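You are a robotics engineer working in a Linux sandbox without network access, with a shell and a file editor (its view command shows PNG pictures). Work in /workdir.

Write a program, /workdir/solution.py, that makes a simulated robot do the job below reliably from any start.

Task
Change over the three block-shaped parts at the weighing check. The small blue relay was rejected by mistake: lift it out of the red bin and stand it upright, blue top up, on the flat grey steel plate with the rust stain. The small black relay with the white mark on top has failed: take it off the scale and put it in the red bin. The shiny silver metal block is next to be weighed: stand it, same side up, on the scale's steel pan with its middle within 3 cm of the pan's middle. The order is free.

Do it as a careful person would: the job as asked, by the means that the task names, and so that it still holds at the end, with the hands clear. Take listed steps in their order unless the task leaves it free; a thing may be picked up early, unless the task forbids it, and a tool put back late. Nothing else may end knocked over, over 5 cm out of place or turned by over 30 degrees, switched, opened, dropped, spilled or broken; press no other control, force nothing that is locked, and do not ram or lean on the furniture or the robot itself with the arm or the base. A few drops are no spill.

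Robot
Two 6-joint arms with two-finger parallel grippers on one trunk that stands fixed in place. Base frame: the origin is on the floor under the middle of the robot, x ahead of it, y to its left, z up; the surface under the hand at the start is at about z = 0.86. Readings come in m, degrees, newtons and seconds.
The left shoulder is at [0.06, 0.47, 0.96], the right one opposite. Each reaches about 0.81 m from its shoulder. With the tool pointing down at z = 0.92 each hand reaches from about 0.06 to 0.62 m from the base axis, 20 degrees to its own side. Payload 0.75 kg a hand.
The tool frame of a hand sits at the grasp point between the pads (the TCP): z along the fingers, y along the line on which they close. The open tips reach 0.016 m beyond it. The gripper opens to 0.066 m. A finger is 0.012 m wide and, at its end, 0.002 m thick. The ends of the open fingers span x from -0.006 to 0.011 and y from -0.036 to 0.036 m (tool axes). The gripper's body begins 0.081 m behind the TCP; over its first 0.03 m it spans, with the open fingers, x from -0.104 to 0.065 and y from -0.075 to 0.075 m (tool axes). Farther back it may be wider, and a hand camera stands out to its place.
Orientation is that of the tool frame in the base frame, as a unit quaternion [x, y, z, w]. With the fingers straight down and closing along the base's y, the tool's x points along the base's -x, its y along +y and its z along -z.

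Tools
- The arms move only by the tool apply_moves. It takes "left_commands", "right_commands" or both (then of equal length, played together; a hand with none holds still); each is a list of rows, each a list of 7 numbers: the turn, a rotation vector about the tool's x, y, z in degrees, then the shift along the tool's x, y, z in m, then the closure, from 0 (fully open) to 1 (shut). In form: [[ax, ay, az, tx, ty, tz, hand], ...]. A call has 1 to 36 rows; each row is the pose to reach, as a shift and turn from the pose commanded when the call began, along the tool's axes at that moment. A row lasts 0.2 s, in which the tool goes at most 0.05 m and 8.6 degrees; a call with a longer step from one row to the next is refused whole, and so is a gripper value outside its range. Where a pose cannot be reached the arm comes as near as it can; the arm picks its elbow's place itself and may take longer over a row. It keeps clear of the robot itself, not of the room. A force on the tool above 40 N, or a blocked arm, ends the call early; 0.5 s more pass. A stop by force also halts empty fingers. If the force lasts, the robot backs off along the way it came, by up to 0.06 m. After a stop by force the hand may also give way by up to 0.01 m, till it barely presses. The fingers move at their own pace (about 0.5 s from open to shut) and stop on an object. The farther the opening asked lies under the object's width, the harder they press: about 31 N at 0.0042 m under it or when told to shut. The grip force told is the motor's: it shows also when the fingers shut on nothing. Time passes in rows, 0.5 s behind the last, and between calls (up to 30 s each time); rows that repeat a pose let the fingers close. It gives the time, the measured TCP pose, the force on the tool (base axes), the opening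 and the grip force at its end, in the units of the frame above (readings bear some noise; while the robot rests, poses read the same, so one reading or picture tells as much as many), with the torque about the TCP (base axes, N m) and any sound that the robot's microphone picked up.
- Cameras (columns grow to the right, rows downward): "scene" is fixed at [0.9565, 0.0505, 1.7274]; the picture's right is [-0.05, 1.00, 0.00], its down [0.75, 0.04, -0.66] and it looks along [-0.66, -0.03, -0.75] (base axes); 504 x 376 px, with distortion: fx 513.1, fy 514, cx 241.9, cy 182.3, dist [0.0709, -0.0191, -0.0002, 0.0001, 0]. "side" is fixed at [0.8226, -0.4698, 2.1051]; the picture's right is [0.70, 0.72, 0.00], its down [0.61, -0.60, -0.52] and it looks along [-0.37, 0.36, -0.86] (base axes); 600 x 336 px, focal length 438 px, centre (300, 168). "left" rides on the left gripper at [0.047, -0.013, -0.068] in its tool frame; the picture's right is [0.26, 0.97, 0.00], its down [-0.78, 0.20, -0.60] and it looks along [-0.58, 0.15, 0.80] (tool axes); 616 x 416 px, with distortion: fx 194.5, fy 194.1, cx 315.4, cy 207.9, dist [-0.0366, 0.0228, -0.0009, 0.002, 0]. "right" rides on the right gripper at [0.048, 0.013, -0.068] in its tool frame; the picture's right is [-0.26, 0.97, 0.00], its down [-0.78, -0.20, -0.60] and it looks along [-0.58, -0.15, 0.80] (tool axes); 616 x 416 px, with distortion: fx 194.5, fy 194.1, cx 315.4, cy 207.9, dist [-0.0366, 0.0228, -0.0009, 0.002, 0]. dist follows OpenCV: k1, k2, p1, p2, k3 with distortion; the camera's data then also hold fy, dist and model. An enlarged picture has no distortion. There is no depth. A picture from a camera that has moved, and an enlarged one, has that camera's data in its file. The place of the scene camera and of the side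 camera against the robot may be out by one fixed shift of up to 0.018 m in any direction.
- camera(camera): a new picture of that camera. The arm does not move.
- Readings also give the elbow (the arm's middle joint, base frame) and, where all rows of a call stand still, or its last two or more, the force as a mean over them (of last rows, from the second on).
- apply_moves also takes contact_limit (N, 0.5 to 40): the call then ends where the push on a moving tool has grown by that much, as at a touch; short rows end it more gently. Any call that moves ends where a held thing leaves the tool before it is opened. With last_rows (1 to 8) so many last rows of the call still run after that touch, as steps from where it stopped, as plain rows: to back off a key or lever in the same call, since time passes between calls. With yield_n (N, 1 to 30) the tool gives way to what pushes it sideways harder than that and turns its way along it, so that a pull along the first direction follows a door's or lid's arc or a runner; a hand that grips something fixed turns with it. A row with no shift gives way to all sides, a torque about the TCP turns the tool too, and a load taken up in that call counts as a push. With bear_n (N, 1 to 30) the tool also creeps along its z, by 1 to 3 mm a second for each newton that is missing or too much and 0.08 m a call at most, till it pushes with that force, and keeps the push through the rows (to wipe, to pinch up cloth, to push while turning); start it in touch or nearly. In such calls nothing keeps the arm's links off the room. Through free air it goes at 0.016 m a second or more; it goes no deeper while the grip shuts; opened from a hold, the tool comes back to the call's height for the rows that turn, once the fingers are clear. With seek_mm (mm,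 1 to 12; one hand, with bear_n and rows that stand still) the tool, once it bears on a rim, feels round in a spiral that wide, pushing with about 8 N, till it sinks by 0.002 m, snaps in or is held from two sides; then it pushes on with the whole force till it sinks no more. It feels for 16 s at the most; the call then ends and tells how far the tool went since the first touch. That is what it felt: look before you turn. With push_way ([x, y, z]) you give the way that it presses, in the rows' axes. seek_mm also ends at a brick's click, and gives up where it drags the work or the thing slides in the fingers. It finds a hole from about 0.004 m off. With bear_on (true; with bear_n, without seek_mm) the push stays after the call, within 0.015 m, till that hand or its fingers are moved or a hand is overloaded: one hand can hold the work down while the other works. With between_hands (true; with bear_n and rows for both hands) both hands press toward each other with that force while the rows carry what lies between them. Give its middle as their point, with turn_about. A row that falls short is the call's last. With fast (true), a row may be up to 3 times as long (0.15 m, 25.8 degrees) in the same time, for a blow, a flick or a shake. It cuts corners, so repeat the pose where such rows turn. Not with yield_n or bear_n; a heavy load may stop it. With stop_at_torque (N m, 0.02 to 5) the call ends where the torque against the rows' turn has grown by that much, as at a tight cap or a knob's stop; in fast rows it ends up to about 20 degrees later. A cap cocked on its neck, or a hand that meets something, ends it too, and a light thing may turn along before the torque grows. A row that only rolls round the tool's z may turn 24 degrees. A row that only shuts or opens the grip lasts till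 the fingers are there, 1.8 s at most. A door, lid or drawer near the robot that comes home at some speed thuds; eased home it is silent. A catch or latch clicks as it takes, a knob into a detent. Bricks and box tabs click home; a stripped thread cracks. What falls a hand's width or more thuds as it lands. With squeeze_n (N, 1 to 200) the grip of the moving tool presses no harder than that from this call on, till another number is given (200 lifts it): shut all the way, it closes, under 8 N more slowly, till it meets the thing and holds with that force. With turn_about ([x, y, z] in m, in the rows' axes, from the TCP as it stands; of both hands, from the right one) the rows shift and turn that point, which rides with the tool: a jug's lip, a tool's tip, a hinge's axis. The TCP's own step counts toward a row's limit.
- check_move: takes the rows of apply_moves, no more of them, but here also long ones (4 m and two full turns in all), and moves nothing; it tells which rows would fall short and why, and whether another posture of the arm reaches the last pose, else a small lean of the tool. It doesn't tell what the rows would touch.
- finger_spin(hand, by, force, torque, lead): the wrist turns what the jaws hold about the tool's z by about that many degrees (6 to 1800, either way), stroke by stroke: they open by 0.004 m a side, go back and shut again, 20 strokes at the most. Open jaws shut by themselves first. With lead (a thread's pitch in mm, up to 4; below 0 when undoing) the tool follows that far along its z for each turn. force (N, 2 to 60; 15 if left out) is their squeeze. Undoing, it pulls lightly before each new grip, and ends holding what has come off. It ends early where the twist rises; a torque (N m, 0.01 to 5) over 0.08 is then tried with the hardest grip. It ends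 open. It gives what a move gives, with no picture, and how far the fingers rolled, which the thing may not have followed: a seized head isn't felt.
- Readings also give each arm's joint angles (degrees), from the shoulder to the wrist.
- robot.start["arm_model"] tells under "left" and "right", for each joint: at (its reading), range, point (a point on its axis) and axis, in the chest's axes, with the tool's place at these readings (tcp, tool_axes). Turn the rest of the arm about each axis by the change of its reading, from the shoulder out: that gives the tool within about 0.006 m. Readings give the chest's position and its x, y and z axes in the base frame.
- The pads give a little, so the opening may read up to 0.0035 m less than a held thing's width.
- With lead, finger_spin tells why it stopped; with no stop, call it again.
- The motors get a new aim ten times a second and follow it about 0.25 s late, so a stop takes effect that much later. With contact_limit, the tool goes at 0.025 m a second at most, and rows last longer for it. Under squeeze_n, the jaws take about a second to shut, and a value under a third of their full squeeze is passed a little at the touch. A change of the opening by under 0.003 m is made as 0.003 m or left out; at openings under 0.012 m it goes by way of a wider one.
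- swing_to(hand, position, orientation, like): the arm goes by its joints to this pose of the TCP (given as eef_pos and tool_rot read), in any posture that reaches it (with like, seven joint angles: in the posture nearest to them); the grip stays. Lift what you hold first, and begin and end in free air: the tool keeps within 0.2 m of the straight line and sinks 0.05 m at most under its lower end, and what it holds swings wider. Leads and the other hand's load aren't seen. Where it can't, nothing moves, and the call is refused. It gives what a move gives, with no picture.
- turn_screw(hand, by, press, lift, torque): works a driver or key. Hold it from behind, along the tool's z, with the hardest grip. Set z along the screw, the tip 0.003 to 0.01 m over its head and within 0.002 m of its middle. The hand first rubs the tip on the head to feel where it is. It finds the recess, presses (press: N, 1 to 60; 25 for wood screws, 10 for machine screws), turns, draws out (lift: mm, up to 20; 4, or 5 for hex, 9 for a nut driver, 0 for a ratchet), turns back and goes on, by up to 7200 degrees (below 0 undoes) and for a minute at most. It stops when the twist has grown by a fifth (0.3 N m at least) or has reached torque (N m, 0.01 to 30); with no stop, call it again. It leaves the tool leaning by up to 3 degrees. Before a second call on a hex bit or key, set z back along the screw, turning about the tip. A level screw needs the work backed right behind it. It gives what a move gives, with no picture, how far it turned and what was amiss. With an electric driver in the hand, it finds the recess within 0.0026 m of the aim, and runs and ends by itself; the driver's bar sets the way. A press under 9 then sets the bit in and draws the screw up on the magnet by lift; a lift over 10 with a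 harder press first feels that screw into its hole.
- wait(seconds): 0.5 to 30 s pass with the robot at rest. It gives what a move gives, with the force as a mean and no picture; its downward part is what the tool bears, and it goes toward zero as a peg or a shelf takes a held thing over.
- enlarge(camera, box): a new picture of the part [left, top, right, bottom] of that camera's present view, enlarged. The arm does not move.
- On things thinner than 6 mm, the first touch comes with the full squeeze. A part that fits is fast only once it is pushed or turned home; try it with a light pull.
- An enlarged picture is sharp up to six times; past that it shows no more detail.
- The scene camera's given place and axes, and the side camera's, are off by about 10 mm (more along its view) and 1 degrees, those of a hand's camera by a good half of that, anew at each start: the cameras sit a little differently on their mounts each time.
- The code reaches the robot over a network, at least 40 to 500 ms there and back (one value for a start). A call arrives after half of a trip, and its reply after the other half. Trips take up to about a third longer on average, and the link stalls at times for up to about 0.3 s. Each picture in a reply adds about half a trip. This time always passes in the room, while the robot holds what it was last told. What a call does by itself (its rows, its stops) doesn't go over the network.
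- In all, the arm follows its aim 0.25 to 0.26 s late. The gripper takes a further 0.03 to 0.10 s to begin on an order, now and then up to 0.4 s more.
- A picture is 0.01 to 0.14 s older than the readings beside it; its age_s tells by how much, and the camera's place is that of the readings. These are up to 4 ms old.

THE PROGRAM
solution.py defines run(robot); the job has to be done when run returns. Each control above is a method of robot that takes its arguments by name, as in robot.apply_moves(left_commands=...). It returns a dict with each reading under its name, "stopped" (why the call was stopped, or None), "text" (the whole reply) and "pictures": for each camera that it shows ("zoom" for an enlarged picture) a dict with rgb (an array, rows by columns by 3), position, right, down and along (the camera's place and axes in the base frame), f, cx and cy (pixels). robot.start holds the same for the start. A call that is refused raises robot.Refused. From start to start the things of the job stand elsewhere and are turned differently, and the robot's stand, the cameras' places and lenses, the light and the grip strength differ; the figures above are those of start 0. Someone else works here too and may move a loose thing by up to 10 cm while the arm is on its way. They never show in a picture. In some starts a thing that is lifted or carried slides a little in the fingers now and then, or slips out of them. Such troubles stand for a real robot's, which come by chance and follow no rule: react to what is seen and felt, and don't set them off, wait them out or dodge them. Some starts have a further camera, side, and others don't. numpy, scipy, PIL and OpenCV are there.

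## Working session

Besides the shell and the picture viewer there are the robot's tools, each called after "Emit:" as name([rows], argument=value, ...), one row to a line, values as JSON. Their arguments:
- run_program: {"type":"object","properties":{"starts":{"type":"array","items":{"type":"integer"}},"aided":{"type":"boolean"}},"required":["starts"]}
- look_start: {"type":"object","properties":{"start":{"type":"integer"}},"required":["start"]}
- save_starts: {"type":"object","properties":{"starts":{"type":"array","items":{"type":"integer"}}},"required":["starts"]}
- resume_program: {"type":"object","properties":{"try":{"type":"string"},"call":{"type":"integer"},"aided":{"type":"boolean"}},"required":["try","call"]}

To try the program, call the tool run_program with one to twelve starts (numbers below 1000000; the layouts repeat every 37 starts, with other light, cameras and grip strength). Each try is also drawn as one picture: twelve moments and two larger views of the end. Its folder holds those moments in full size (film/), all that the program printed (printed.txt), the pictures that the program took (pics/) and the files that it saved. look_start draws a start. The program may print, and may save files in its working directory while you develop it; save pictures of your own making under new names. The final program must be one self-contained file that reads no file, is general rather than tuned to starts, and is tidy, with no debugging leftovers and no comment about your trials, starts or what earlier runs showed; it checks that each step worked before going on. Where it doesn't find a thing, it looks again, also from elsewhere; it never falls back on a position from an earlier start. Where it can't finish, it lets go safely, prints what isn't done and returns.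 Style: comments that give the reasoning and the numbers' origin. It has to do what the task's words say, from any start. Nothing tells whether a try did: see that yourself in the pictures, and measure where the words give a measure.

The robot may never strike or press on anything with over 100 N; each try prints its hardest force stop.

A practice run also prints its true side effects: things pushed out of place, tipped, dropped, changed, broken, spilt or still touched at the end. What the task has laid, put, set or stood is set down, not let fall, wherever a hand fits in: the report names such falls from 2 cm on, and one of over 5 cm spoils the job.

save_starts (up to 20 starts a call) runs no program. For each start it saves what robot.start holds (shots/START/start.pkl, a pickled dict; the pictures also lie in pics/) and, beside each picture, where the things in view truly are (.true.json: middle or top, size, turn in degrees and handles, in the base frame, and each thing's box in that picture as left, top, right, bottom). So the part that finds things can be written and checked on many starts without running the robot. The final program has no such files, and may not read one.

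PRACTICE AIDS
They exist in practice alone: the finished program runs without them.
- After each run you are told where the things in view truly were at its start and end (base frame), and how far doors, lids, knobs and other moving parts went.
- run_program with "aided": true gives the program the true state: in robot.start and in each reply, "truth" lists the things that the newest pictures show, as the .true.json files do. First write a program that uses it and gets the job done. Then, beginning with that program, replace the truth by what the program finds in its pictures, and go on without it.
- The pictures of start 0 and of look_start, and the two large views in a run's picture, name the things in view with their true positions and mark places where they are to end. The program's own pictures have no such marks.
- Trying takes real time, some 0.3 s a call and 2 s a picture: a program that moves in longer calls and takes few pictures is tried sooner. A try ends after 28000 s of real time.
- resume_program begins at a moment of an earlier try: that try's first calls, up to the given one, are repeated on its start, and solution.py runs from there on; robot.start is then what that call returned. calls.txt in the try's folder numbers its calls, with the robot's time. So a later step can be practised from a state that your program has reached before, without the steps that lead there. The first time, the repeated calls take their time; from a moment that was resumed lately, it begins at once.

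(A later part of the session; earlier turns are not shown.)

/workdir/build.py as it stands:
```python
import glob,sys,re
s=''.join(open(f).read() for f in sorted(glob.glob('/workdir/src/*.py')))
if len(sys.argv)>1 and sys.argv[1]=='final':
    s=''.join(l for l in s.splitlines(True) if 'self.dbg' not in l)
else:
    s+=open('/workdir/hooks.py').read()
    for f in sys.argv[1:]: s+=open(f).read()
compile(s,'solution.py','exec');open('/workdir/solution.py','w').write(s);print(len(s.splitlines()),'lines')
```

Emit:
run_program(starts=[57,58,61,64,65,66,67,68,69,71,73,110])

```text
start 57: the program ran to its end; ended at 205 s after 148 calls; force stops 0; side effects: none; picture: runs/040_start57/film.png
truly, at the start (base frame, m): skirted relay middle [0.5, 0.15, 0.887], turned -90.0 degrees; bare steel backing plate middle [0.327, 0.273, 0.865], turned 64.0 degrees; skirted relay middle [0.377, -0.142, 0.933], turned -13.0 degrees; red reject bin middle [0.54, 0.15, 0.922], turned -90.0 degrees; billet alloy block middle [0.333, 0.037, 0.883], turned -17.0 degrees; parts scale pan top [0.495, -0.16, 0.91], turned -180.0 degrees; scale tare key middle [0.315, -0.27, 0.894], slid to -0.0 (shut 0.0, open 0.002); scale power key middle [0.315, -0.22, 0.894], slid to -0.0 (shut 0.0, open 0.002); parts scale middle [0.46, -0.16, 0.885], turned -180.0 degrees
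truly, at the end (base frame, m): skirted relay middle [0.331, 0.278, 0.893], turned -121.0 degrees; bare steel backing plate middle [0.327, 0.273, 0.865], turned 64.0 degrees; skirted relay middle [0.518, 0.145, 0.887], turned -90.0 degrees; red reject bin middle [0.54, 0.15, 0.922], turned -90.0 degrees; billet alloy block middle [0.496, -0.162, 0.933], turned -44.0 degrees; parts scale pan top [0.495, -0.16, 0.91], turned -180.0 degrees; scale power key middle [0.315, -0.22, 0.894], slid to -0.0 (shut 0.0, open 0.002); scale tare key middle [0.315, -0.27, 0.894], slid to -0.0 (shut 0.0, open 0.002); parts scale middle [0.46, -0.16, 0.885], turned -180.0 degrees
truly, parts that move: scale tare key slides from 0 (shut) to 2 (open) mm: -0 at the start, -0 to -0 on the way, -0 at the end; scale power key slides from 0 (shut) to 2 (open) mm: -0 at the start, -0 to -0 on the way, -0 at the end; degreaser spray bottle trigger turns from 0 (shut) to 20 (open) degrees: -0 at the start, -0 to -0 on the way, -0 at the end

start 58: the program ran to its end; ended at 227 s after 153 calls; force stops 0; side effects: none; picture: runs/040_start58/film.png
truly, at the start (base frame, m): skirted relay middle [0.5, 0.15, 0.887], turned -90.0 degrees; bare steel backing plate middle [0.337, 0.341, 0.865], turned 103.0 degrees; skirted relay middle [0.454, -0.235, 0.933], turned -47.0 degrees; red reject bin middle [0.54, 0.15, 0.922], turned -90.0 degrees; billet alloy block middle [0.361, 0.088, 0.883], turned -21.0 degrees; parts scale pan top [0.495, -0.16, 0.91], turned -180.0 degrees; scale tare key middle [0.315, -0.27, 0.894], slid to -0.0 (shut 0.0, open 0.002); scale power key middle [0.315, -0.22, 0.894], slid to -0.0 (shut 0.0, open 0.002); parts scale middle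 [0.46, -0.16, 0.885], turned -180.0 degrees
truly, at the end (base frame, m): skirted relay middle [0.34, 0.345, 0.893], turned -104.0 degrees; bare steel backing plate middle [0.337, 0.341, 0.865], turned 103.0 degrees; skirted relay middle [0.513, 0.147, 0.887], turned 91.0 degrees; red reject bin middle [0.54, 0.15, 0.922], turned -90.0 degrees; billet alloy block middle [0.497, -0.157, 0.933], turned -44.0 degrees; parts scale pan top [0.495, -0.16, 0.91], turned -180.0 degrees; scale power key middle [0.315, -0.22, 0.894], slid to -0.0 (shut 0.0, open 0.002); scale tare key middle [0.315, -0.27, 0.894], slid to -0.0 (shut 0.0, open 0.002); parts scale middle [0.46, -0.16, 0.885], turned -180.0 degrees
truly, parts that move: scale tare key slides from 0 (shut) to 2 (open) mm: -0 at the start, -0 to -0 on the way, -0 at the end; scale power key slides from 0 (shut) to 2 (open) mm: -0 at the start, -0 to -0 on the way, -0 at the end; degreaser spray bottle trigger turns from 0 (shut) to 20 (open) degrees: -0 at the start, -0 to -0 on the way, -0 at the end
Planning anew: the black relay is not as planned for.

start 61: the program ran to its end; ended at 271 s after 179 calls; force stops 0; side effects: none; picture: runs/040_start61/film.png
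truly, at the start (base frame, m): skirted relay middle [0.45, 0.15, 0.887], turned -90.0 degrees; bare steel backing plate middle [0.278, 0.296, 0.865], turned 83.0 degrees; skirted relay middle [0.35, -0.281, 0.933], turned -47.0 degrees; red reject bin middle [0.49, 0.15, 0.922], turned -90.0 degrees; billet alloy block middle [0.333, 0.109, 0.883], turned -168.0 degrees; parts scale pan top [0.445, -0.16, 0.91], turned -180.0 degrees; scale tare key middle [0.265, -0.27, 0.894], slid to -0.0 (shut 0.0, open 0.002); scale power key middle [0.265, -0.22, 0.894], slid to -0.0 (shut 0.0, open 0.002); parts scale middle [0.41, -0.16, 0.885], turned -180.0 degrees
truly, at the end (base frame, m): skirted relay middle [0.279, 0.297, 0.893], turned -120.0 degrees; bare steel backing plate middle [0.278, 0.296, 0.865], turned 83.0 degrees; skirted relay middle [0.46, 0.138, 0.887], turned 1.0 degrees; red reject bin middle [0.49, 0.15, 0.922], turned -90.0 degrees; billet alloy block middle [0.443, -0.16, 0.933], turned 122.0 degrees; parts scale pan top [0.445, -0.16, 0.91], turned -180.0 degrees; scale power key middle [0.265, -0.22, 0.894], slid to -0.0 (shut 0.0, open 0.002); scale tare key middle [0.265, -0.27, 0.894], slid to -0.0 (shut 0.0, open 0.002); parts scale middle [0.41, -0.16, 0.885], turned -180.0 degrees
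truly, parts that move: scale tare key slides from 0 (shut) to 2 (open) mm: -0 at the start, -0 to -0 on the way, -0 at the end; scale power key slides from 0 (shut) to 2 (open) mm: -0 at the start, -0 to -0 on the way, -0 at the end; degreaser spray bottle trigger turns from 0 (shut) to 20 (open) degrees: -0 at the start, -0 to -0 on the way, -0 at the end

start 64: the program ran to its end; ended at 250 s after 173 calls; force stops 0; side effects: none; picture: runs/040_start64/film.png
truly, at the start (base frame, m): skirted relay middle [0.45, 0.1, 0.887], turned -90.0 degrees; bare steel backing plate middle [0.281, 0.219, 0.865], turned -104.0 degrees; skirted relay middle [0.33, -0.158, 0.933], turned -18.0 degrees; red reject bin middle [0.49, 0.1, 0.922], turned -90.0 degrees; billet alloy block middle [0.304, 0.066, 0.883], turned 74.0 degrees; parts scale pan top [0.445, -0.21, 0.91], turned -180.0 degrees; scale tare key middle [0.265, -0.32, 0.894], slid to -0.0 (shut 0.0, open 0.002); scale power key middle [0.265, -0.27, 0.894], slid to -0.0 (shut 0.0, open 0.002); parts scale middle [0.41, -0.21, 0.885], turned -180.0 degrees
truly, at the end (base frame, m): skirted relay middle [0.283, 0.217, 0.893], turned -120.0 degrees; bare steel backing plate middle [0.281, 0.219, 0.865], turned -104.0 degrees; skirted relay middle [0.462, 0.087, 0.887], turned 0.0 degrees; red reject bin middle [0.49, 0.1, 0.922], turned -90.0 degrees; billet alloy block middle [0.446, -0.21, 0.933], turned 32.0 degrees; parts scale pan top [0.445, -0.21, 0.91], turned -180.0 degrees; scale power key middle [0.265, -0.27, 0.894], slid to -0.0 (shut 0.0, open 0.002); parts scale middle [0.41, -0.21, 0.885], turned -180.0 degrees; scale tare key middle [0.265, -0.32, 0.894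], slid to -0.0 (shut 0.0, open 0.002); wire brush middle [0.3, 0.6, 0.88], turned -90.0 degrees
truly, parts that move: scale tare key slides from 0 (shut) to 2 (open) mm: -0 at the start, -0 to -0 on the way, -0 at the end; scale power key slides from 0 (shut) to 2 (open) mm: -0 at the start, -0 to -0 on the way, -0 at the end

start 65: the program ran to its end; ended at 233 s after 150 calls; force stops 0; side effects: none; picture: runs/040_start65/film.png
truly, at the start (base frame, m): skirted relay middle [0.45, 0.1, 0.887], turned -90.0 degrees; bare steel backing plate middle [0.314, 0.281, 0.865], turned 97.0 degrees; skirted relay middle [0.38, -0.153, 0.933], turned -81.0 degrees; red reject bin middle [0.49, 0.1, 0.922], turned -90.0 degrees; billet alloy block middle [0.329, 0.018, 0.883], turned 7.0 degrees; parts scale pan top [0.445, -0.21, 0.91], turned 180.0 degrees; scale power key middle [0.265, -0.27, 0.894], slid to -0.0 (shut 0.0, open 0.002); parts scale middle [0.41, -0.21, 0.885], turned 180.0 degrees; scale tare key middle [0.265, -0.32, 0.894], slid to -0.0 (shut 0.0, open 0.002)
truly, at the end (base frame, m): skirted relay middle [0.313, 0.28, 0.893], turned -92.0 degrees; bare steel backing plate middle [0.314, 0.281, 0.865], turned 97.0 degrees; skirted relay middle [0.46, 0.09, 0.887], turned 0.0 degrees; red reject bin middle [0.49, 0.1, 0.922], turned -90.0 degrees; billet alloy block middle [0.448, -0.209, 0.933], turned -15.0 degrees; parts scale pan top [0.445, -0.21, 0.91], turned 180.0 degrees; scale power key middle [0.265, -0.27, 0.894], slid to -0.0 (shut 0.0, open 0.002); parts scale middle [0.41, -0.21, 0.885], turned 180.0 degrees; scale tare key middle [0.265, -0.32, 0.894], slid to -0.0 (shut 0.0, open 0.002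); wire brush middle [0.3, 0.6, 0.88], turned -90.0 degrees
truly, parts that move: scale power key slides from 0 (shut) to 2 (open) mm: -0 at the start, -0 to -0 on the way, -0 at the end; scale tare key slides from 0 (shut) to 2 (open) mm: -0 at the start, -0 to -0 on the way, -0 at the end; degreaser spray bottle trigger turns from 0 (shut) to 20 (open) degrees: -0 at the start, -0 to -0 on the way, -0 at the end
Planning anew: the black relay is not as planned for.

start 66: the program ran to its end; ended at 312 s after 188 calls; force stops 0; side effects: none; picture: runs/040_start66/film.png
truly, at the start (base frame, m): skirted relay middle [0.45, 0.05, 0.887], turned -90.0 degrees; bare steel backing plate middle [0.293, 0.193, 0.865], turned 104.0 degrees; skirted relay middle [0.424, -0.249, 0.933], turned -159.0 degrees; red reject bin middle [0.49, 0.05, 0.922], turned -90.0 degrees; billet alloy block middle [0.295, -0.038, 0.883], turned 175.0 degrees; parts scale pan top [0.445, -0.26, 0.91], turned -180.0 degrees; wire brush middle [0.3, 0.55, 0.88], turned -90.0 degrees; degreaser spray bottle trigger middle [0.535, 0.657, 1.085], turned to -0.0 degrees (shut 0.0, open 20.0); scale power key middle [0.265, -0.32, 0.894], slid to -0.0 (shut 0.0, open 0.002); degreaser spray bottle middle [0.535, 0.62, 0.995], turned -90.0 degrees; parts scale middle [0.41, -0.26, 0.885], turned -180.0 degrees; scale tare key middle [0.265, -0.37, 0.894], slid to -0.0 (shut 0.0, open 0.002); sponge middle [0.535, 0.46, 0.876]
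truly, at the end (base frame, m): skirted relay middle [0.294, 0.194, 0.893], turned -120.0 degrees; bare steel backing plate middle [0.293, 0.193, 0.865], turned 104.0 degrees; skirted relay middle [0.459, 0.039, 0.887], turned 90.0 degrees; red reject bin middle [0.49, 0.05, 0.922], turned -90.0 degrees; billet alloy block middle [0.445, -0.259, 0.933], turned 151.0 degrees; parts scale pan top [0.445, -0.26, 0.91], turned -180.0 degrees; parts scale middle [0.41, -0.26, 0.885], turned -180.0 degrees; scale power key middle [0.265, -0.32, 0.894], slid to -0.0 (shut 0.0, open 0.002); scale tare key middle [0.265, -0.37, 0.894], slid to -0.0 (shut 0.0, open 0.002); wire brush middle [0.3, 0.55, 0.88], turned -90.0 degrees; sponge middle [0.535, 0.46, 0.876]
truly, parts that move: degreaser spray bottle trigger turns from 0 (shut) to 20 (open) degrees: -0 at the start, -0 to -0 on the way, -0 at the end; scale power key slides from 0 (shut) to 2 (open) mm: -0 at the start, -0 to -0 on the way, -0 at the end; scale tare key slides from 0 (shut) to 2 (open) mm: -0 at the start, -0 to -0 on the way, -0 at the end

start 67: the program ran to its end; ended at 239 s after 154 calls; force stops 0; side effects: none; picture: runs/040_start67/film.png
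truly, at the start (base frame, m): skirted relay middle [0.45, 0.15, 0.887], turned -90.0 degrees; bare steel backing plate middle [0.284, 0.228, 0.865], turned -94.0 degrees; skirted relay middle [0.421, -0.088, 0.933], turned 167.0 degrees; red reject bin middle [0.49, 0.15, 0.922], turned -90.0 degrees; billet alloy block middle [0.265, 0.063, 0.883], turned 56.0 degrees; parts scale pan top [0.445, -0.16, 0.91], turned -180.0 degrees; scale tare key middle [0.265, -0.27, 0.894], slid to -0.0 (shut 0.0, open 0.002); scale power key middle [0.265, -0.22, 0.894], slid to -0.0 (shut 0.0, open 0.002); parts scale middle [0.41, -0.16, 0.885], turned -180.0 degrees
truly, at the end (base frame, m): skirted relay middle [0.283, 0.227, 0.893], turned -149.0 degrees; bare steel backing plate middle [0.284, 0.228, 0.865], turned -94.0 degrees; skirted relay middle [0.462, 0.139, 0.887], turned -180.0 degrees; red reject bin middle [0.49, 0.15, 0.922], turned -90.0 degrees; billet alloy block middle [0.448, -0.162, 0.933], turned 32.0 degrees; parts scale pan top [0.445, -0.16, 0.91], turned -180.0 degrees; scale power key middle [0.265, -0.22, 0.894], slid to -0.0 (shut 0.0, open 0.002); scale tare key middle [0.265, -0.27, 0.894], slid to -0.0 (shut 0.0, open 0.002); parts scale middle [0.41, -0.16, 0.885], turned -180.0 degrees
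truly, parts that move: scale tare key slides from 0 (shut) to 2 (open) mm: -0 at the start, -0 to -0 on the way, -0 at the end; scale power key slides from 0 (shut) to 2 (open) mm: -0 at the start, -0 to -0 on the way, -0 at the end; degreaser spray bottle trigger turns from 0 (shut) to 20 (open) degrees: -0 at the start, -0 to -0 on the way, -0 at the end

start 68: the program ran to its end; ended at 465 s after 259 calls; force stops 0; side effects: none; picture: runs/040_start68/film.png
truly, at the start (base frame, m): skirted relay middle [0.45, 0.15, 0.887], turned -90.0 degrees; bare steel backing plate middle [0.287, 0.3, 0.865], turned -108.0 degrees; skirted relay middle [0.383, -0.232, 0.933], turned 110.0 degrees; red reject bin middle [0.49, 0.15, 0.922], turned -90.0 degrees; billet alloy block middle [0.263, 0.128, 0.883], turned -156.0 degrees; parts scale pan top [0.445, -0.16, 0.91], turned -180.0 degrees; scale tare key middle [0.265, -0.27, 0.894], slid to -0.0 (shut 0.0, open 0.002); scale power key middle [0.265, -0.22, 0.894], slid to -0.0 (shut 0.0, open 0.002); parts scale middle [0.41, -0.16, 0.885], turned -180.0 degrees
truly, at the end (base frame, m): skirted relay middle [0.286, 0.3, 0.893], turned -119.0 degrees; bare steel backing plate middle [0.287, 0.3, 0.865], turned -108.0 degrees; skirted relay middle [0.469, 0.134, 0.887], turned -180.0 degrees; red reject bin middle [0.498, 0.146, 0.922], turned -87.0 degrees; billet alloy block middle [0.444, -0.16, 0.933], turned 122.0 degrees; parts scale pan top [0.445, -0.16, 0.91], turned 180.0 degrees; scale power key middle [0.265, -0.22, 0.894], slid to -0.0 (shut 0.0, open 0.002); scale tare key middle [0.265, -0.27, 0.894], slid to -0.0 (shut 0.0, open 0.002); parts scale middle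 [0.41, -0.16, 0.885], turned 180.0 degrees
truly, parts that move: scale tare key slides from 0 (shut) to 2 (open) mm: -0 at the start, -0 to -0 on the way, -0 at the end; scale power key slides from 0 (shut) to 2 (open) mm: -0 at the start, -0 to -0 on the way, -0 at the end; degreaser spray bottle trigger turns from 0 (shut) to 20 (open) degrees: -0 at the start, -0 to -0 on the way, -0 at the end
Planning anew: the silver block has slipped out.
The silver block has fallen. Its top and underside look alike, so which is which is judged by how far it rolled, and may be wrong.

start 69: the program ran to its end; ended at 211 s after 142 calls; force stops 0; side effects: none; picture: runs/040_start69/film.png
truly, at the start (base frame, m): skirted relay middle [0.5, 0.15, 0.887], turned -90.0 degrees; bare steel backing plate middle [0.373, 0.353, 0.865], turned 81.0 degrees; skirted relay middle [0.469, -0.21, 0.933], turned -106.0 degrees; red reject bin middle [0.54, 0.15, 0.922], turned -90.0 degrees; billet alloy block middle [0.321, 0.061, 0.883], turned 145.0 degrees; parts scale pan top [0.495, -0.16, 0.91], turned -180.0 degrees; scale tare key middle [0.315, -0.27, 0.894], slid to -0.0 (shut 0.0, open 0.002); scale power key middle [0.315, -0.22, 0.894], slid to -0.0 (shut 0.0, open 0.002); parts scale middle [0.46, -0.16, 0.885], turned -180.0 degrees
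truly, at the end (base frame, m): skirted relay middle [0.375, 0.353, 0.893], turned -106.0 degrees; bare steel backing plate middle [0.373, 0.353, 0.865], turned 81.0 degrees; skirted relay middle [0.512, 0.15, 0.887], turned 89.0 degrees; red reject bin middle [0.54, 0.15, 0.922], turned -90.0 degrees; billet alloy block middle [0.498, -0.16, 0.933], turned 121.0 degrees; parts scale pan top [0.495, -0.16, 0.91], turned -180.0 degrees; scale power key middle [0.315, -0.22, 0.894], slid to -0.0 (shut 0.0, open 0.002); scale tare key middle [0.315, -0.27, 0.894], slid to -0.0 (shut 0.0, open 0.002); parts scale middle [0.46, -0.16, 0.885], turned -180.0 degrees
truly, parts that move: scale tare key slides from 0 (shut) to 2 (open) mm: -0 at the start, -0 to -0 on the way, -0 at the end; scale power key slides from 0 (shut) to 2 (open) mm: -0 at the start, -0 to -0 on the way, -0 at the end; degreaser spray bottle trigger turns from 0 (shut) to 20 (open) degrees: -0 at the start, -0 to -0 on the way, -0 at the end

start 71: the program ran to its end; ended at 293 s after 215 calls; force stops 0; side effects: none; picture: runs/040_start71/film.png
truly, at the start (base frame, m): skirted relay middle [0.45, 0.2, 0.887], turned -90.0 degrees; bare steel backing plate middle [0.362, 0.426, 0.865], turned -31.0 degrees; skirted relay middle [0.381, -0.062, 0.933], turned 156.0 degrees; red reject bin middle [0.49, 0.2, 0.922], turned -90.0 degrees; billet alloy block middle [0.323, 0.264, 0.883], turned 36.0 degrees; parts scale pan top [0.445, -0.11, 0.91], turned -180.0 degrees; scale tare key middle [0.265, -0.22, 0.894], slid to -0.0 (shut 0.0, open 0.002); scale power key middle [0.265, -0.17, 0.894], slid to -0.0 (shut 0.0, open 0.002)
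truly, at the end (base frame, m): skirted relay middle [0.363, 0.425, 0.893], turned -60.0 degrees; bare steel backing plate middle [0.362, 0.426, 0.865], turned -31.0 degrees; skirted relay middle [0.462, 0.18, 0.887], turned 90.0 degrees; red reject bin middle [0.49, 0.2, 0.922], turned -90.0 degrees; billet alloy block middle [0.445, -0.113, 0.933], turned -14.0 degrees; parts scale pan top [0.445, -0.11, 0.91], turned 180.0 degrees; scale power key middle [0.265, -0.17, 0.894], slid to -0.0 (shut 0.0, open 0.002); scale tare key middle [0.265, -0.22, 0.894], slid to -0.0 (shut 0.0, open 0.002); parts scale middle [0.41, -0.11, 0.885], turned 180.0 degrees; intake tube middle [0.716, -0.231, 0.911], turned -90.0 degrees
truly, parts that move: scale tare key slides from 0 (shut) to 2 (open) mm: -0 at the start, -0 to -0 on the way, -0 at the end; scale power key slides from 0 (shut) to 2 (open) mm: -0 at the start, -0 to -0 on the way, -0 at the end
Planning anew: the black relay is not where it was.
Planning anew: the silver block has slid down by 22 mm.

start 73: the program ran to its end; ended at 291 s after 188 calls; force stops 0; side effects: none; picture: runs/040_start73/film.png
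truly, at the start (base frame, m): skirted relay middle [0.5, 0.2, 0.887], turned -90.0 degrees; bare steel backing plate middle [0.422, 0.386, 0.865], turned -114.0 degrees; skirted relay middle [0.459, -0.09, 0.933], turned -83.0 degrees; red reject bin middle [0.54, 0.2, 0.922], turned -90.0 degrees; billet alloy block middle [0.332, 0.2, 0.883], turned -88.0 degrees; parts scale pan top [0.495, -0.11, 0.91], turned -180.0 degrees; scale tare key middle [0.315, -0.22, 0.894], slid to -0.0 (shut 0.0, open 0.002); scale power key middle [0.315, -0.17, 0.894], slid to -0.0 (shut 0.0, open 0.002)
truly, at the end (base frame, m): skirted relay middle [0.427, 0.397, 0.893], turned -90.0 degrees; bare steel backing plate middle [0.422, 0.386, 0.865], turned -114.0 degrees; skirted relay middle [0.511, 0.183, 0.887], turned -90.0 degrees; red reject bin middle [0.54, 0.2, 0.922], turned -90.0 degrees; billet alloy block middle [0.495, -0.108, 0.933], turned -58.0 degrees; parts scale pan top [0.495, -0.11, 0.91], turned -180.0 degrees; scale power key middle [0.315, -0.17, 0.894], slid to -0.0 (shut 0.0, open 0.002); scale tare key middle [0.315, -0.22, 0.894], slid to -0.0 (shut 0.0, open 0.002); parts scale middle [0.46, -0.11, 0.885], turned -180.0 degrees
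truly, parts that move: scale tare key slides from 0 (shut) to 2 (open) mm: -0 at the start, -0 to -0 on the way, -0 at the end; scale power key slides from 0 (shut) to 2 (open) mm: -0 at the start, -0 to -0 on the way, -0 at the end
Planning anew: the black relay is not as planned for.

start 110: the program ran to its end; ended at 250 s after 187 calls; force stops 0; side effects: none; picture: runs/040_start110/film.png
truly, at the start (base frame, m): skirted relay middle [0.5, 0.2, 0.887], turned -90.0 degrees; bare steel backing plate middle [0.422, 0.386, 0.865], turned -114.0 degrees; skirted relay middle [0.459, -0.09, 0.933], turned -83.0 degrees; red reject bin middle [0.54, 0.2, 0.922], turned -90.0 degrees; billet alloy block middle [0.332, 0.2, 0.883], turned -88.0 degrees; parts scale pan top [0.495, -0.11, 0.91], turned -180.0 degrees; scale tare key middle [0.315, -0.22, 0.894], slid to -0.0 (shut 0.0, open 0.002); scale power key middle [0.315, -0.17, 0.894], slid to -0.0 (shut 0.0, open 0.002)
truly, at the end (base frame, m): skirted relay middle [0.422, 0.385, 0.893], turned -90.0 degrees; bare steel backing plate middle [0.422, 0.386, 0.865], turned -114.0 degrees; skirted relay middle [0.511, 0.189, 0.887], turned 1.0 degrees; red reject bin middle [0.54, 0.2, 0.922], turned -90.0 degrees; billet alloy block middle [0.495, -0.109, 0.933], turned 152.0 degrees; parts scale pan top [0.495, -0.11, 0.91], turned 180.0 degrees; scale power key middle [0.315, -0.17, 0.894], slid to -0.0 (shut 0.0, open 0.002); scale tare key middle [0.315, -0.22, 0.894], slid to -0.0 (shut 0.0, open 0.002); parts scale middle [0.46, -0.11, 0.885], turned 180.0 degrees
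truly, parts that move: scale tare key slides from 0 (shut) to 2 (open) mm: -0 at the start, -0 to -0 on the way, -0 at the end; scale power key slides from 0 (shut) to 2 (open) mm: -0 at the start, -0 to -0 on the way, -0 at the end
Planning anew: the black relay is not as planned for.
```

View /workdir/runs/040_start68/film.png

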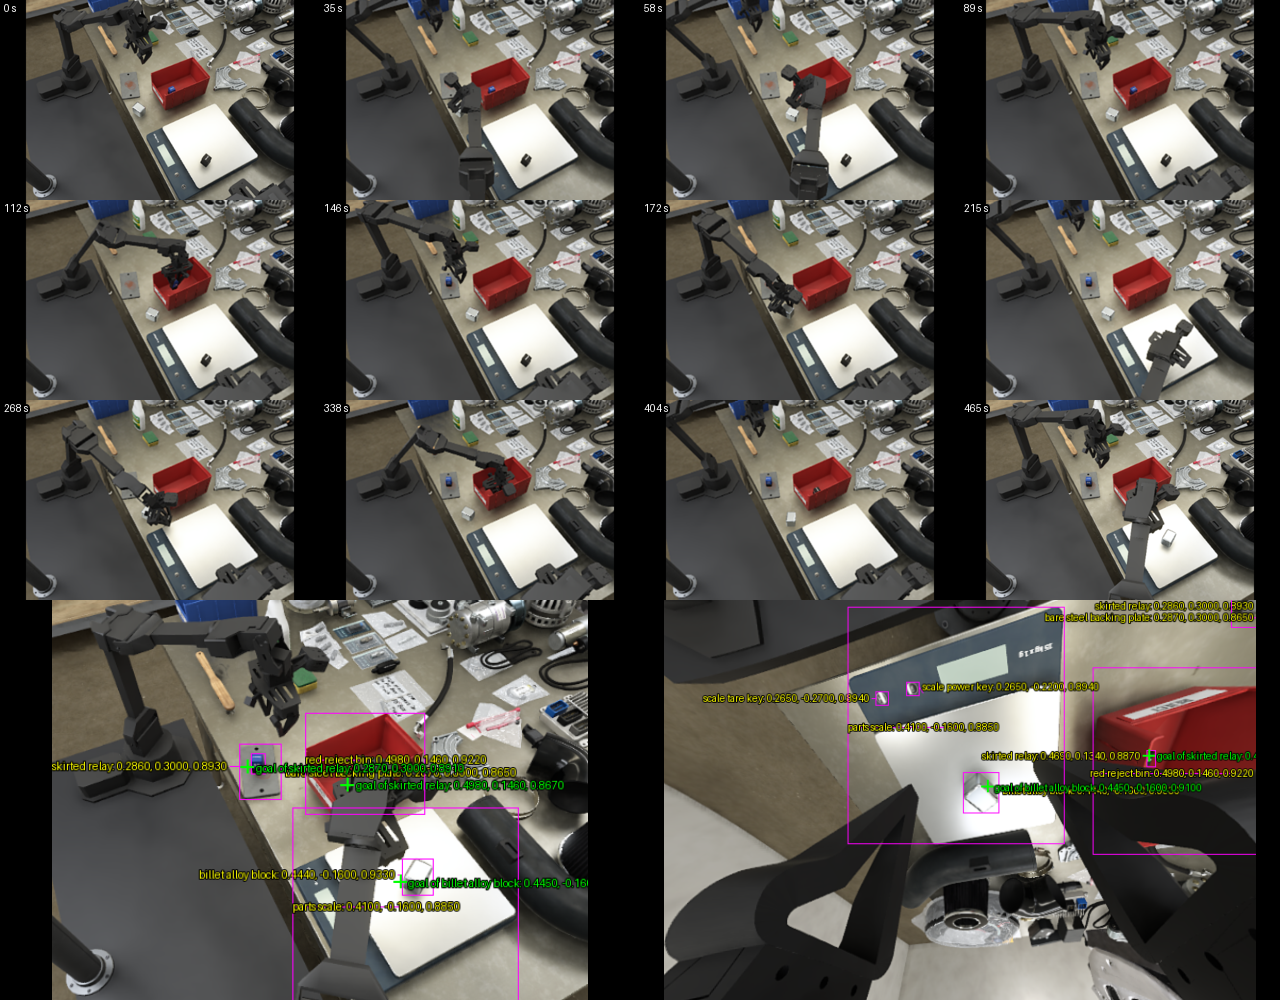

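```bash
cd /workdir && for d in runs/03[89]* runs/040*; do echo -n "$(basename $d):$(ls $d/pics | grep -c 'side.png') "; done; echo; ls runs/040_start68/pics | grep png | tr '\n' ' '; echo; cmp solution.py runs/040_start68/solution.py && echo same
```

```text
038_start20:3 038_start21:3 038_start22:3 038_start23:3 038_start24:3 038_start25:3 038_start26:3 039_start27:3 039_start28:3 039_start29:3 039_start30:4 039_start31:5 039_start32:3 039_start33:3 039_start34:3 039_start35:3 039_start36:5 040_start110:5 040_start57:3 040_start58:3 040_start61:3 040_start64:3 040_start65:3 040_start66:6 040_start67:5 040_start68:6 040_start69:3 040_start71:4 040_start73:6 
000_left.png 000_right.png 000_scene.png 000_side.png 003_scene.png 004_side.png 005_zoom.png 006_left.png 007_zoom.png 008_right.png 019_right.png 025_right.png 030_right.png 044_scene.png 045_side.png 046_left.png 047_scene.png 048_side.png 049_right.png 059_left.png 066_left.png 072_left.png 078_left.png 087_left.png 098_left.png 104_left.png 108_left.png 112_left.png 120_left.png 132_right.png 136_right.png 140_right.png 144_right.png 152_right.png 164_left.png 168_left.png 171_left.png 178_left.png 186_left.png 196_left.png 200_left.png 205_left.png 210_left.png 218_left.png 219_scene.png 220_side.png 231_left.png 235_left.png 239_left.png 243_left.png 251_left.png 264_right.png 268_right.png 276_right.png 281_right.png 289_right.png 293_scene.png 294_side.png 295_left.png 296_right.png 
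same
```

```bash
cd /workdir && python3 - <<'E'
import cv2,numpy as np
ims=[cv2.imread(f'runs/040_start68/pics/{n}_scene.png') for n in ('003','044','219','293')]
r=ims[0].astype(float);m=((r[...,2]-r[...,:2].max(2))/(r[...,2]+12)>0.4).astype('uint8')
n,l,s,c=cv2.connectedComponentsWithStats(m);k=1+s[1:,4].argmax();x,y,w,h=s[k,:4]
cs=cv2.findContours((l==k).astype('uint8'),cv2.RETR_EXTERNAL,cv2.CHAIN_APPROX_NONE)[0]
x0,y0=max(x-60,0),max(y-15,0);out=[]
for im in ims:
    t=cv2.resize(im[y0:y+h+55,x0:x+w+15],None,fx=3,fy=3,interpolation=cv2.INTER_CUBIC)
    cv2.polylines(t,[((c-(x0,y0))*3+1).astype('int32') for c in cs],True,(0,255,0),1);out.append(t)
cv2.imwrite('v/a.png',np.vstack([np.hstack(out[:2]),np.hstack(out[2:])]))
E
sed -n 28,46p runs/040_start68/calls.txt
```

```text
28 54.8 s apply_moves
29 56.6 s apply_moves
30 57.9 s apply_moves
31 59.2 s apply_moves
32 62.1 s apply_moves
33 65.1 s apply_moves
34 66.2 s apply_moves
35 68.6 s apply_moves
36 69.0 s camera
37 69.6 s camera
38 70.5 s camera
39 71.3 s camera
40 72.0 s camera
41 73.8 s camera
42 88.6 s apply_moves
43 91.5 s apply_moves
44 93.5 s apply_moves
45 95.0 s apply_moves
46 96.6 s apply_moves
```

View /workdir/v/a.png

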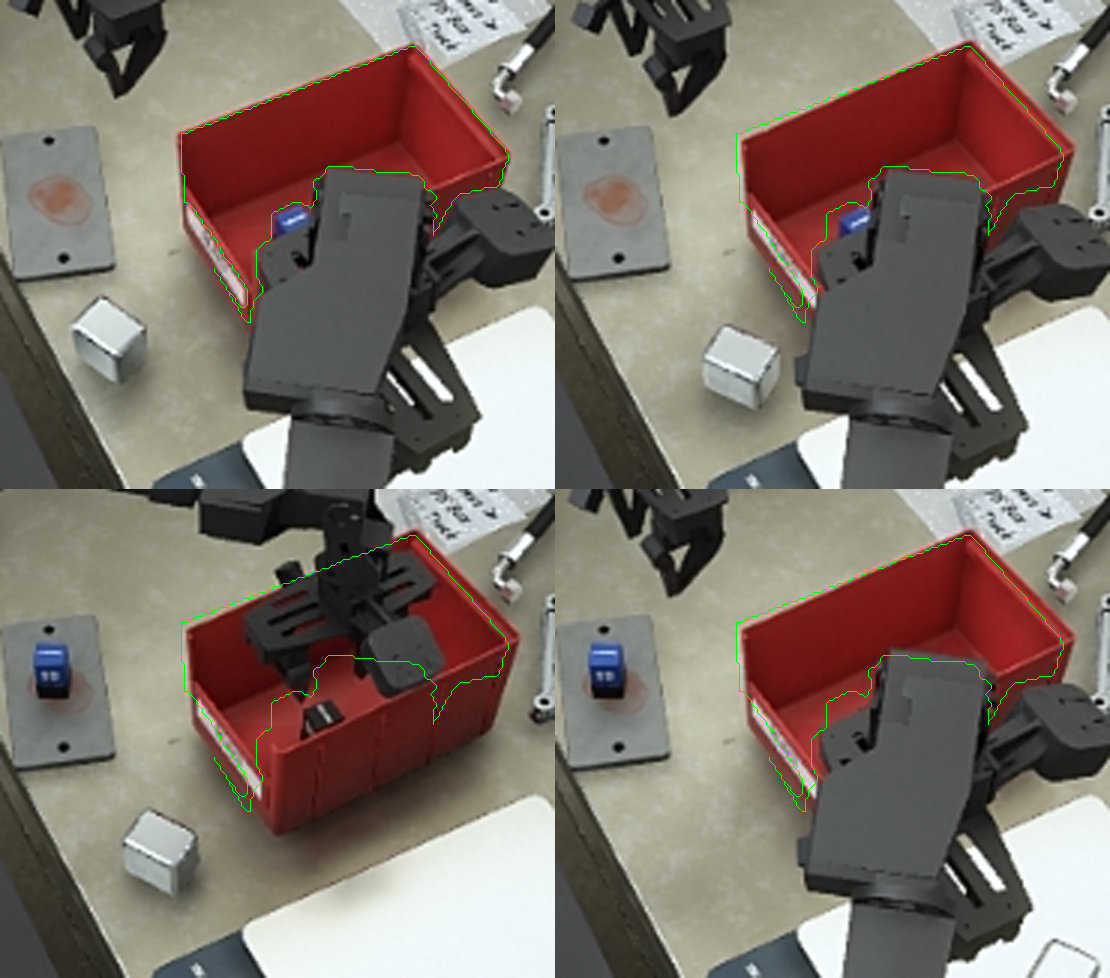

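```bash
cd /workdir && sed -n 8,30p runs/040_start68/calls.txt; cmp solution.py final_v1.py && printf 'def run(robot):\n    robot.camera(camera="scene")\n' > solution.py
```

```text
8 8.8 s camera
9 23.1 s apply_moves
10 26.1 s apply_moves
11 29.1 s apply_moves
12 30.4 s apply_moves
13 31.9 s apply_moves
14 33.6 s apply_moves
15 34.9 s apply_moves
16 35.3 s camera
17 37.2 s apply_moves
18 38.8 s apply_moves
19 40.3 s apply_moves
20 41.5 s apply_moves
21 41.9 s camera
22 44.2 s apply_moves
23 46.2 s apply_moves
24 47.3 s apply_moves
25 47.9 s camera
26 51.7 s apply_moves
27 53.5 s apply_moves
28 54.8 s apply_moves
29 56.6 s apply_moves
30 57.9 s apply_moves
```

Emit:
resume_program(try="040_start68", call=25, aided=true)

```text
start 68: the program ran to its end; ended at 49 s after 1 calls; force stops 0; side effects: billet block is still touched; picture: runs/041_start68/film.png
truly, at the start (base frame, m): skirted relay middle [0.45, 0.15, 0.887], turned -90.0 degrees; bare steel backing plate middle [0.287, 0.3, 0.865], turned -108.0 degrees; skirted relay middle [0.383, -0.232, 0.933], turned 110.0 degrees; red reject bin middle [0.49, 0.15, 0.922], turned -90.0 degrees; billet alloy block middle [0.263, 0.128, 0.883], turned -156.0 degrees; parts scale pan top [0.445, -0.16, 0.91], turned -180.0 degrees; scale tare key middle [0.265, -0.27, 0.894], slid to -0.0 (shut 0.0, open 0.002); scale power key middle [0.265, -0.22, 0.894], slid to -0.0 (shut 0.0, open 0.002); parts scale middle [0.41, -0.16, 0.885], turned -180.0 degrees
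truly, at the end (base frame, m): skirted relay middle [0.45, 0.15, 0.887], turned -90.0 degrees; bare steel backing plate middle [0.287, 0.3, 0.865], turned -108.0 degrees; skirted relay middle [0.383, -0.232, 0.933], turned 110.0 degrees; red reject bin middle [0.49, 0.15, 0.922], turned -90.0 degrees; billet alloy block middle [0.262, 0.129, 0.909], turned -156.0 degrees; parts scale pan top [0.445, -0.16, 0.91], turned -180.0 degrees; wire brush middle [0.3, 0.65, 0.88], turned -90.0 degrees; parts scale middle [0.41, -0.16, 0.885], turned -180.0 degrees; scale power key middle [0.265, -0.22, 0.894], slid to -0.0 (shut 0.0, open 0.002); sponge middle [0.535, 0.56, 0.876]; scale tare key middle [0.265, -0.27, 0.894], slid to -0.0 (shut 0.0, open 0.002); degreaser spray bottle middle [0.535, 0.72, 0.995], turned -90.0 degrees
truly, parts that move: scale tare key slides from 0 (shut) to 2 (open) mm: -0 at the start, -0 to -0 on the way, -0 at the end; scale power key slides from 0 (shut) to 2 (open) mm: -0 at the start, -0 to -0 on the way, -0 at the end
```

Emit:
resume_program(try="040_start68", call=26, aided=true)

```text
start 68: the program ran to its end; ended at 52 s after 1 calls; force stops 0; side effects: billet alloy block was let fall 3 cm into its place; picture: runs/042_start68/film.png
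truly, at the start (base frame, m): skirted relay middle [0.45, 0.15, 0.887], turned -90.0 degrees; bare steel backing plate middle [0.287, 0.3, 0.865], turned -108.0 degrees; skirted relay middle [0.383, -0.232, 0.933], turned 110.0 degrees; red reject bin middle [0.49, 0.15, 0.922], turned -90.0 degrees; billet alloy block middle [0.263, 0.128, 0.883], turned -156.0 degrees; parts scale pan top [0.445, -0.16, 0.91], turned -180.0 degrees; scale tare key middle [0.265, -0.27, 0.894], slid to -0.0 (shut 0.0, open 0.002); scale power key middle [0.265, -0.22, 0.894], slid to -0.0 (shut 0.0, open 0.002); parts scale middle [0.41, -0.16, 0.885], turned -180.0 degrees
truly, at the end (base frame, m): skirted relay middle [0.457, 0.144, 0.887], turned -87.0 degrees; bare steel backing plate middle [0.287, 0.3, 0.865], turned -108.0 degrees; skirted relay middle [0.383, -0.232, 0.933], turned 110.0 degrees; red reject bin middle [0.497, 0.146, 0.922], turned -87.0 degrees; billet alloy block middle [0.307, 0.076, 0.883], turned -144.0 degrees; parts scale pan top [0.445, -0.16, 0.91], turned -180.0 degrees; parts scale middle [0.41, -0.16, 0.885], turned -180.0 degrees; wire brush middle [0.3, 0.65, 0.88], turned -90.0 degrees; sponge middle [0.535, 0.56, 0.876]; degreaser spray bottle trigger middle [0.535, 0.757, 1.085], turned to -0.0 degrees (shut 0.0, open 20.0); degreaser spray bottle middle [0.535, 0.72, 0.995], turned -90.0 degrees; machined pump bracket middle [0.731, 0.098, 0.871], turned -90.0 degrees
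truly, parts that move: scale tare key slides from 0 (shut) to 2 (open) mm: -0 at the start, -0 to -0 on the way, -0 at the end; scale power key slides from 0 (shut) to 2 (open) mm: -0 at the start, -0 to -0 on the way, -0 at the end; degreaser spray bottle trigger turns from 0 (shut) to 20 (open) degrees: -0 at the start, -0 to -0 on the way, -0 at the end
```

```bash
cd /workdir && cat > solution.py <<'E'
def run(robot):
    print({k: v for k, v in robot.start.items() if k.startswith("right") or k == "stopped"})
    robot.camera(camera="scene"); robot.camera(camera="side"); robot.camera(camera="right")
E
```

```text
(no output)
```

Emit:
resume_program(try="040_start68", call=26, aided=true)

```text
start 68: the program ran to its end; ended at 54 s after 3 calls; force stops 0; side effects: billet alloy block was let fall 3 cm into its place; picture: runs/043_start68/film.png
truly, at the start (base frame, m): skirted relay middle [0.45, 0.15, 0.887], turned -90.0 degrees; bare steel backing plate middle [0.287, 0.3, 0.865], turned -108.0 degrees; skirted relay middle [0.383, -0.232, 0.933], turned 110.0 degrees; red reject bin middle [0.49, 0.15, 0.922], turned -90.0 degrees; billet alloy block middle [0.263, 0.128, 0.883], turned -156.0 degrees; parts scale pan top [0.445, -0.16, 0.91], turned -180.0 degrees; scale tare key middle [0.265, -0.27, 0.894], slid to -0.0 (shut 0.0, open 0.002); scale power key middle [0.265, -0.22, 0.894], slid to -0.0 (shut 0.0, open 0.002); parts scale middle [0.41, -0.16, 0.885], turned -180.0 degrees
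truly, at the end (base frame, m): skirted relay middle [0.457, 0.144, 0.887], turned -87.0 degrees; bare steel backing plate middle [0.287, 0.3, 0.865], turned -108.0 degrees; skirted relay middle [0.383, -0.232, 0.933], turned 110.0 degrees; red reject bin middle [0.497, 0.146, 0.922], turned -87.0 degrees; billet alloy block middle [0.307, 0.076, 0.883], turned -144.0 degrees; parts scale pan top [0.445, -0.16, 0.91], turned -180.0 degrees; parts scale middle [0.41, -0.16, 0.885], turned -180.0 degrees; wire brush middle [0.3, 0.65, 0.88], turned -90.0 degrees; sponge middle [0.535, 0.56, 0.876]; degreaser spray bottle trigger middle [0.535, 0.757, 1.085], turned to -0.0 degrees (shut 0.0, open 20.0); degreaser spray bottle middle [0.535, 0.72, 0.995], turned -90.0 degrees; machined pump bracket middle [0.731, 0.098, 0.871], turned -90.0 degrees
truly, parts that move: scale tare key slides from 0 (shut) to 2 (open) mm: -0 at the start, -0 to -0 on the way, -0 at the end; scale power key slides from 0 (shut) to 2 (open) mm: -0 at the start, -0 to -0 on the way, -0 at the end; degreaser spray bottle trigger turns from 0 (shut) to 20 (open) degrees: -0 at the start, -0 to -0 on the way, -0 at the end
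{'stopped': 'stopped in row 8 (right hand): the held thing left the tool; the commanded pose is now the measured one', 'right_eef_pos': [0.3168, 0.0547, 0.9468], 'right_tool_rot': [0.81, -0.522, -0.232, -0.132], 'right_wrist_force': [-5.9, -7.4, -2.7], 'right_wrist_torque': [0.26, -0.26, -0.21], 'right_width': 0.0, 'right_grasp_force': 17.6, 'right_joint angles': [55.0, 38.3, 0.0, 59.4, 29.1, 69.5, -66.8], 'right_elbow': [0.194, -0.2792, 1.1578], "right joints allow a turn about the tool's z of": [240.0, -100.0]}
```

```bash
cd /workdir && python3 build.py && ls runs/043_start68/pics
```

```text
1887 lines
035_scene.json
035_scene.png
036_side.json
036_side.png
037_right.json
037_right.png
```

Emit:
run_program(starts=[68], aided=true)

```text
start 68: the program ran to its end; ended at 302 s after 164 calls; force stops 0; side effects: none; picture: runs/044_start68/film.png
truly, at the start (base frame, m): skirted relay middle [0.45, 0.15, 0.887], turned -90.0 degrees; bare steel backing plate middle [0.287, 0.3, 0.865], turned -108.0 degrees; skirted relay middle [0.383, -0.232, 0.933], turned 110.0 degrees; red reject bin middle [0.49, 0.15, 0.922], turned -90.0 degrees; billet alloy block middle [0.263, 0.128, 0.883], turned -156.0 degrees; parts scale pan top [0.445, -0.16, 0.91], turned -180.0 degrees; scale tare key middle [0.265, -0.27, 0.894], slid to -0.0 (shut 0.0, open 0.002); scale power key middle [0.265, -0.22, 0.894], slid to -0.0 (shut 0.0, open 0.002); parts scale middle [0.41, -0.16, 0.885], turned -180.0 degrees
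truly, at the end (base frame, m): skirted relay middle [0.29, 0.302, 0.893], turned -90.0 degrees; bare steel backing plate middle [0.287, 0.3, 0.865], turned -108.0 degrees; skirted relay middle [0.467, 0.132, 0.887], turned -90.0 degrees; red reject bin middle [0.496, 0.149, 0.922], turned -88.0 degrees; billet alloy block middle [0.45, -0.163, 0.933], turned -132.0 degrees; parts scale pan top [0.445, -0.16, 0.91], turned -180.0 degrees; scale power key middle [0.265, -0.22, 0.894], slid to -0.0 (shut 0.0, open 0.002); scale tare key middle [0.265, -0.27, 0.894], slid to -0.0 (shut 0.0, open 0.002); parts scale middle [0.41, -0.16, 0.885], turned -180.0 degrees
truly, parts that move: scale tare key slides from 0 (shut) to 2 (open) mm: -0 at the start, -0 to -0 on the way, -0 at the end; scale power key slides from 0 (shut) to 2 (open) mm: -0 at the start, -0 to -0 on the way, -0 at the end
Planning anew: the black relay is not where it was.
Planning anew: the black relay has slid down by 25 mm.
```

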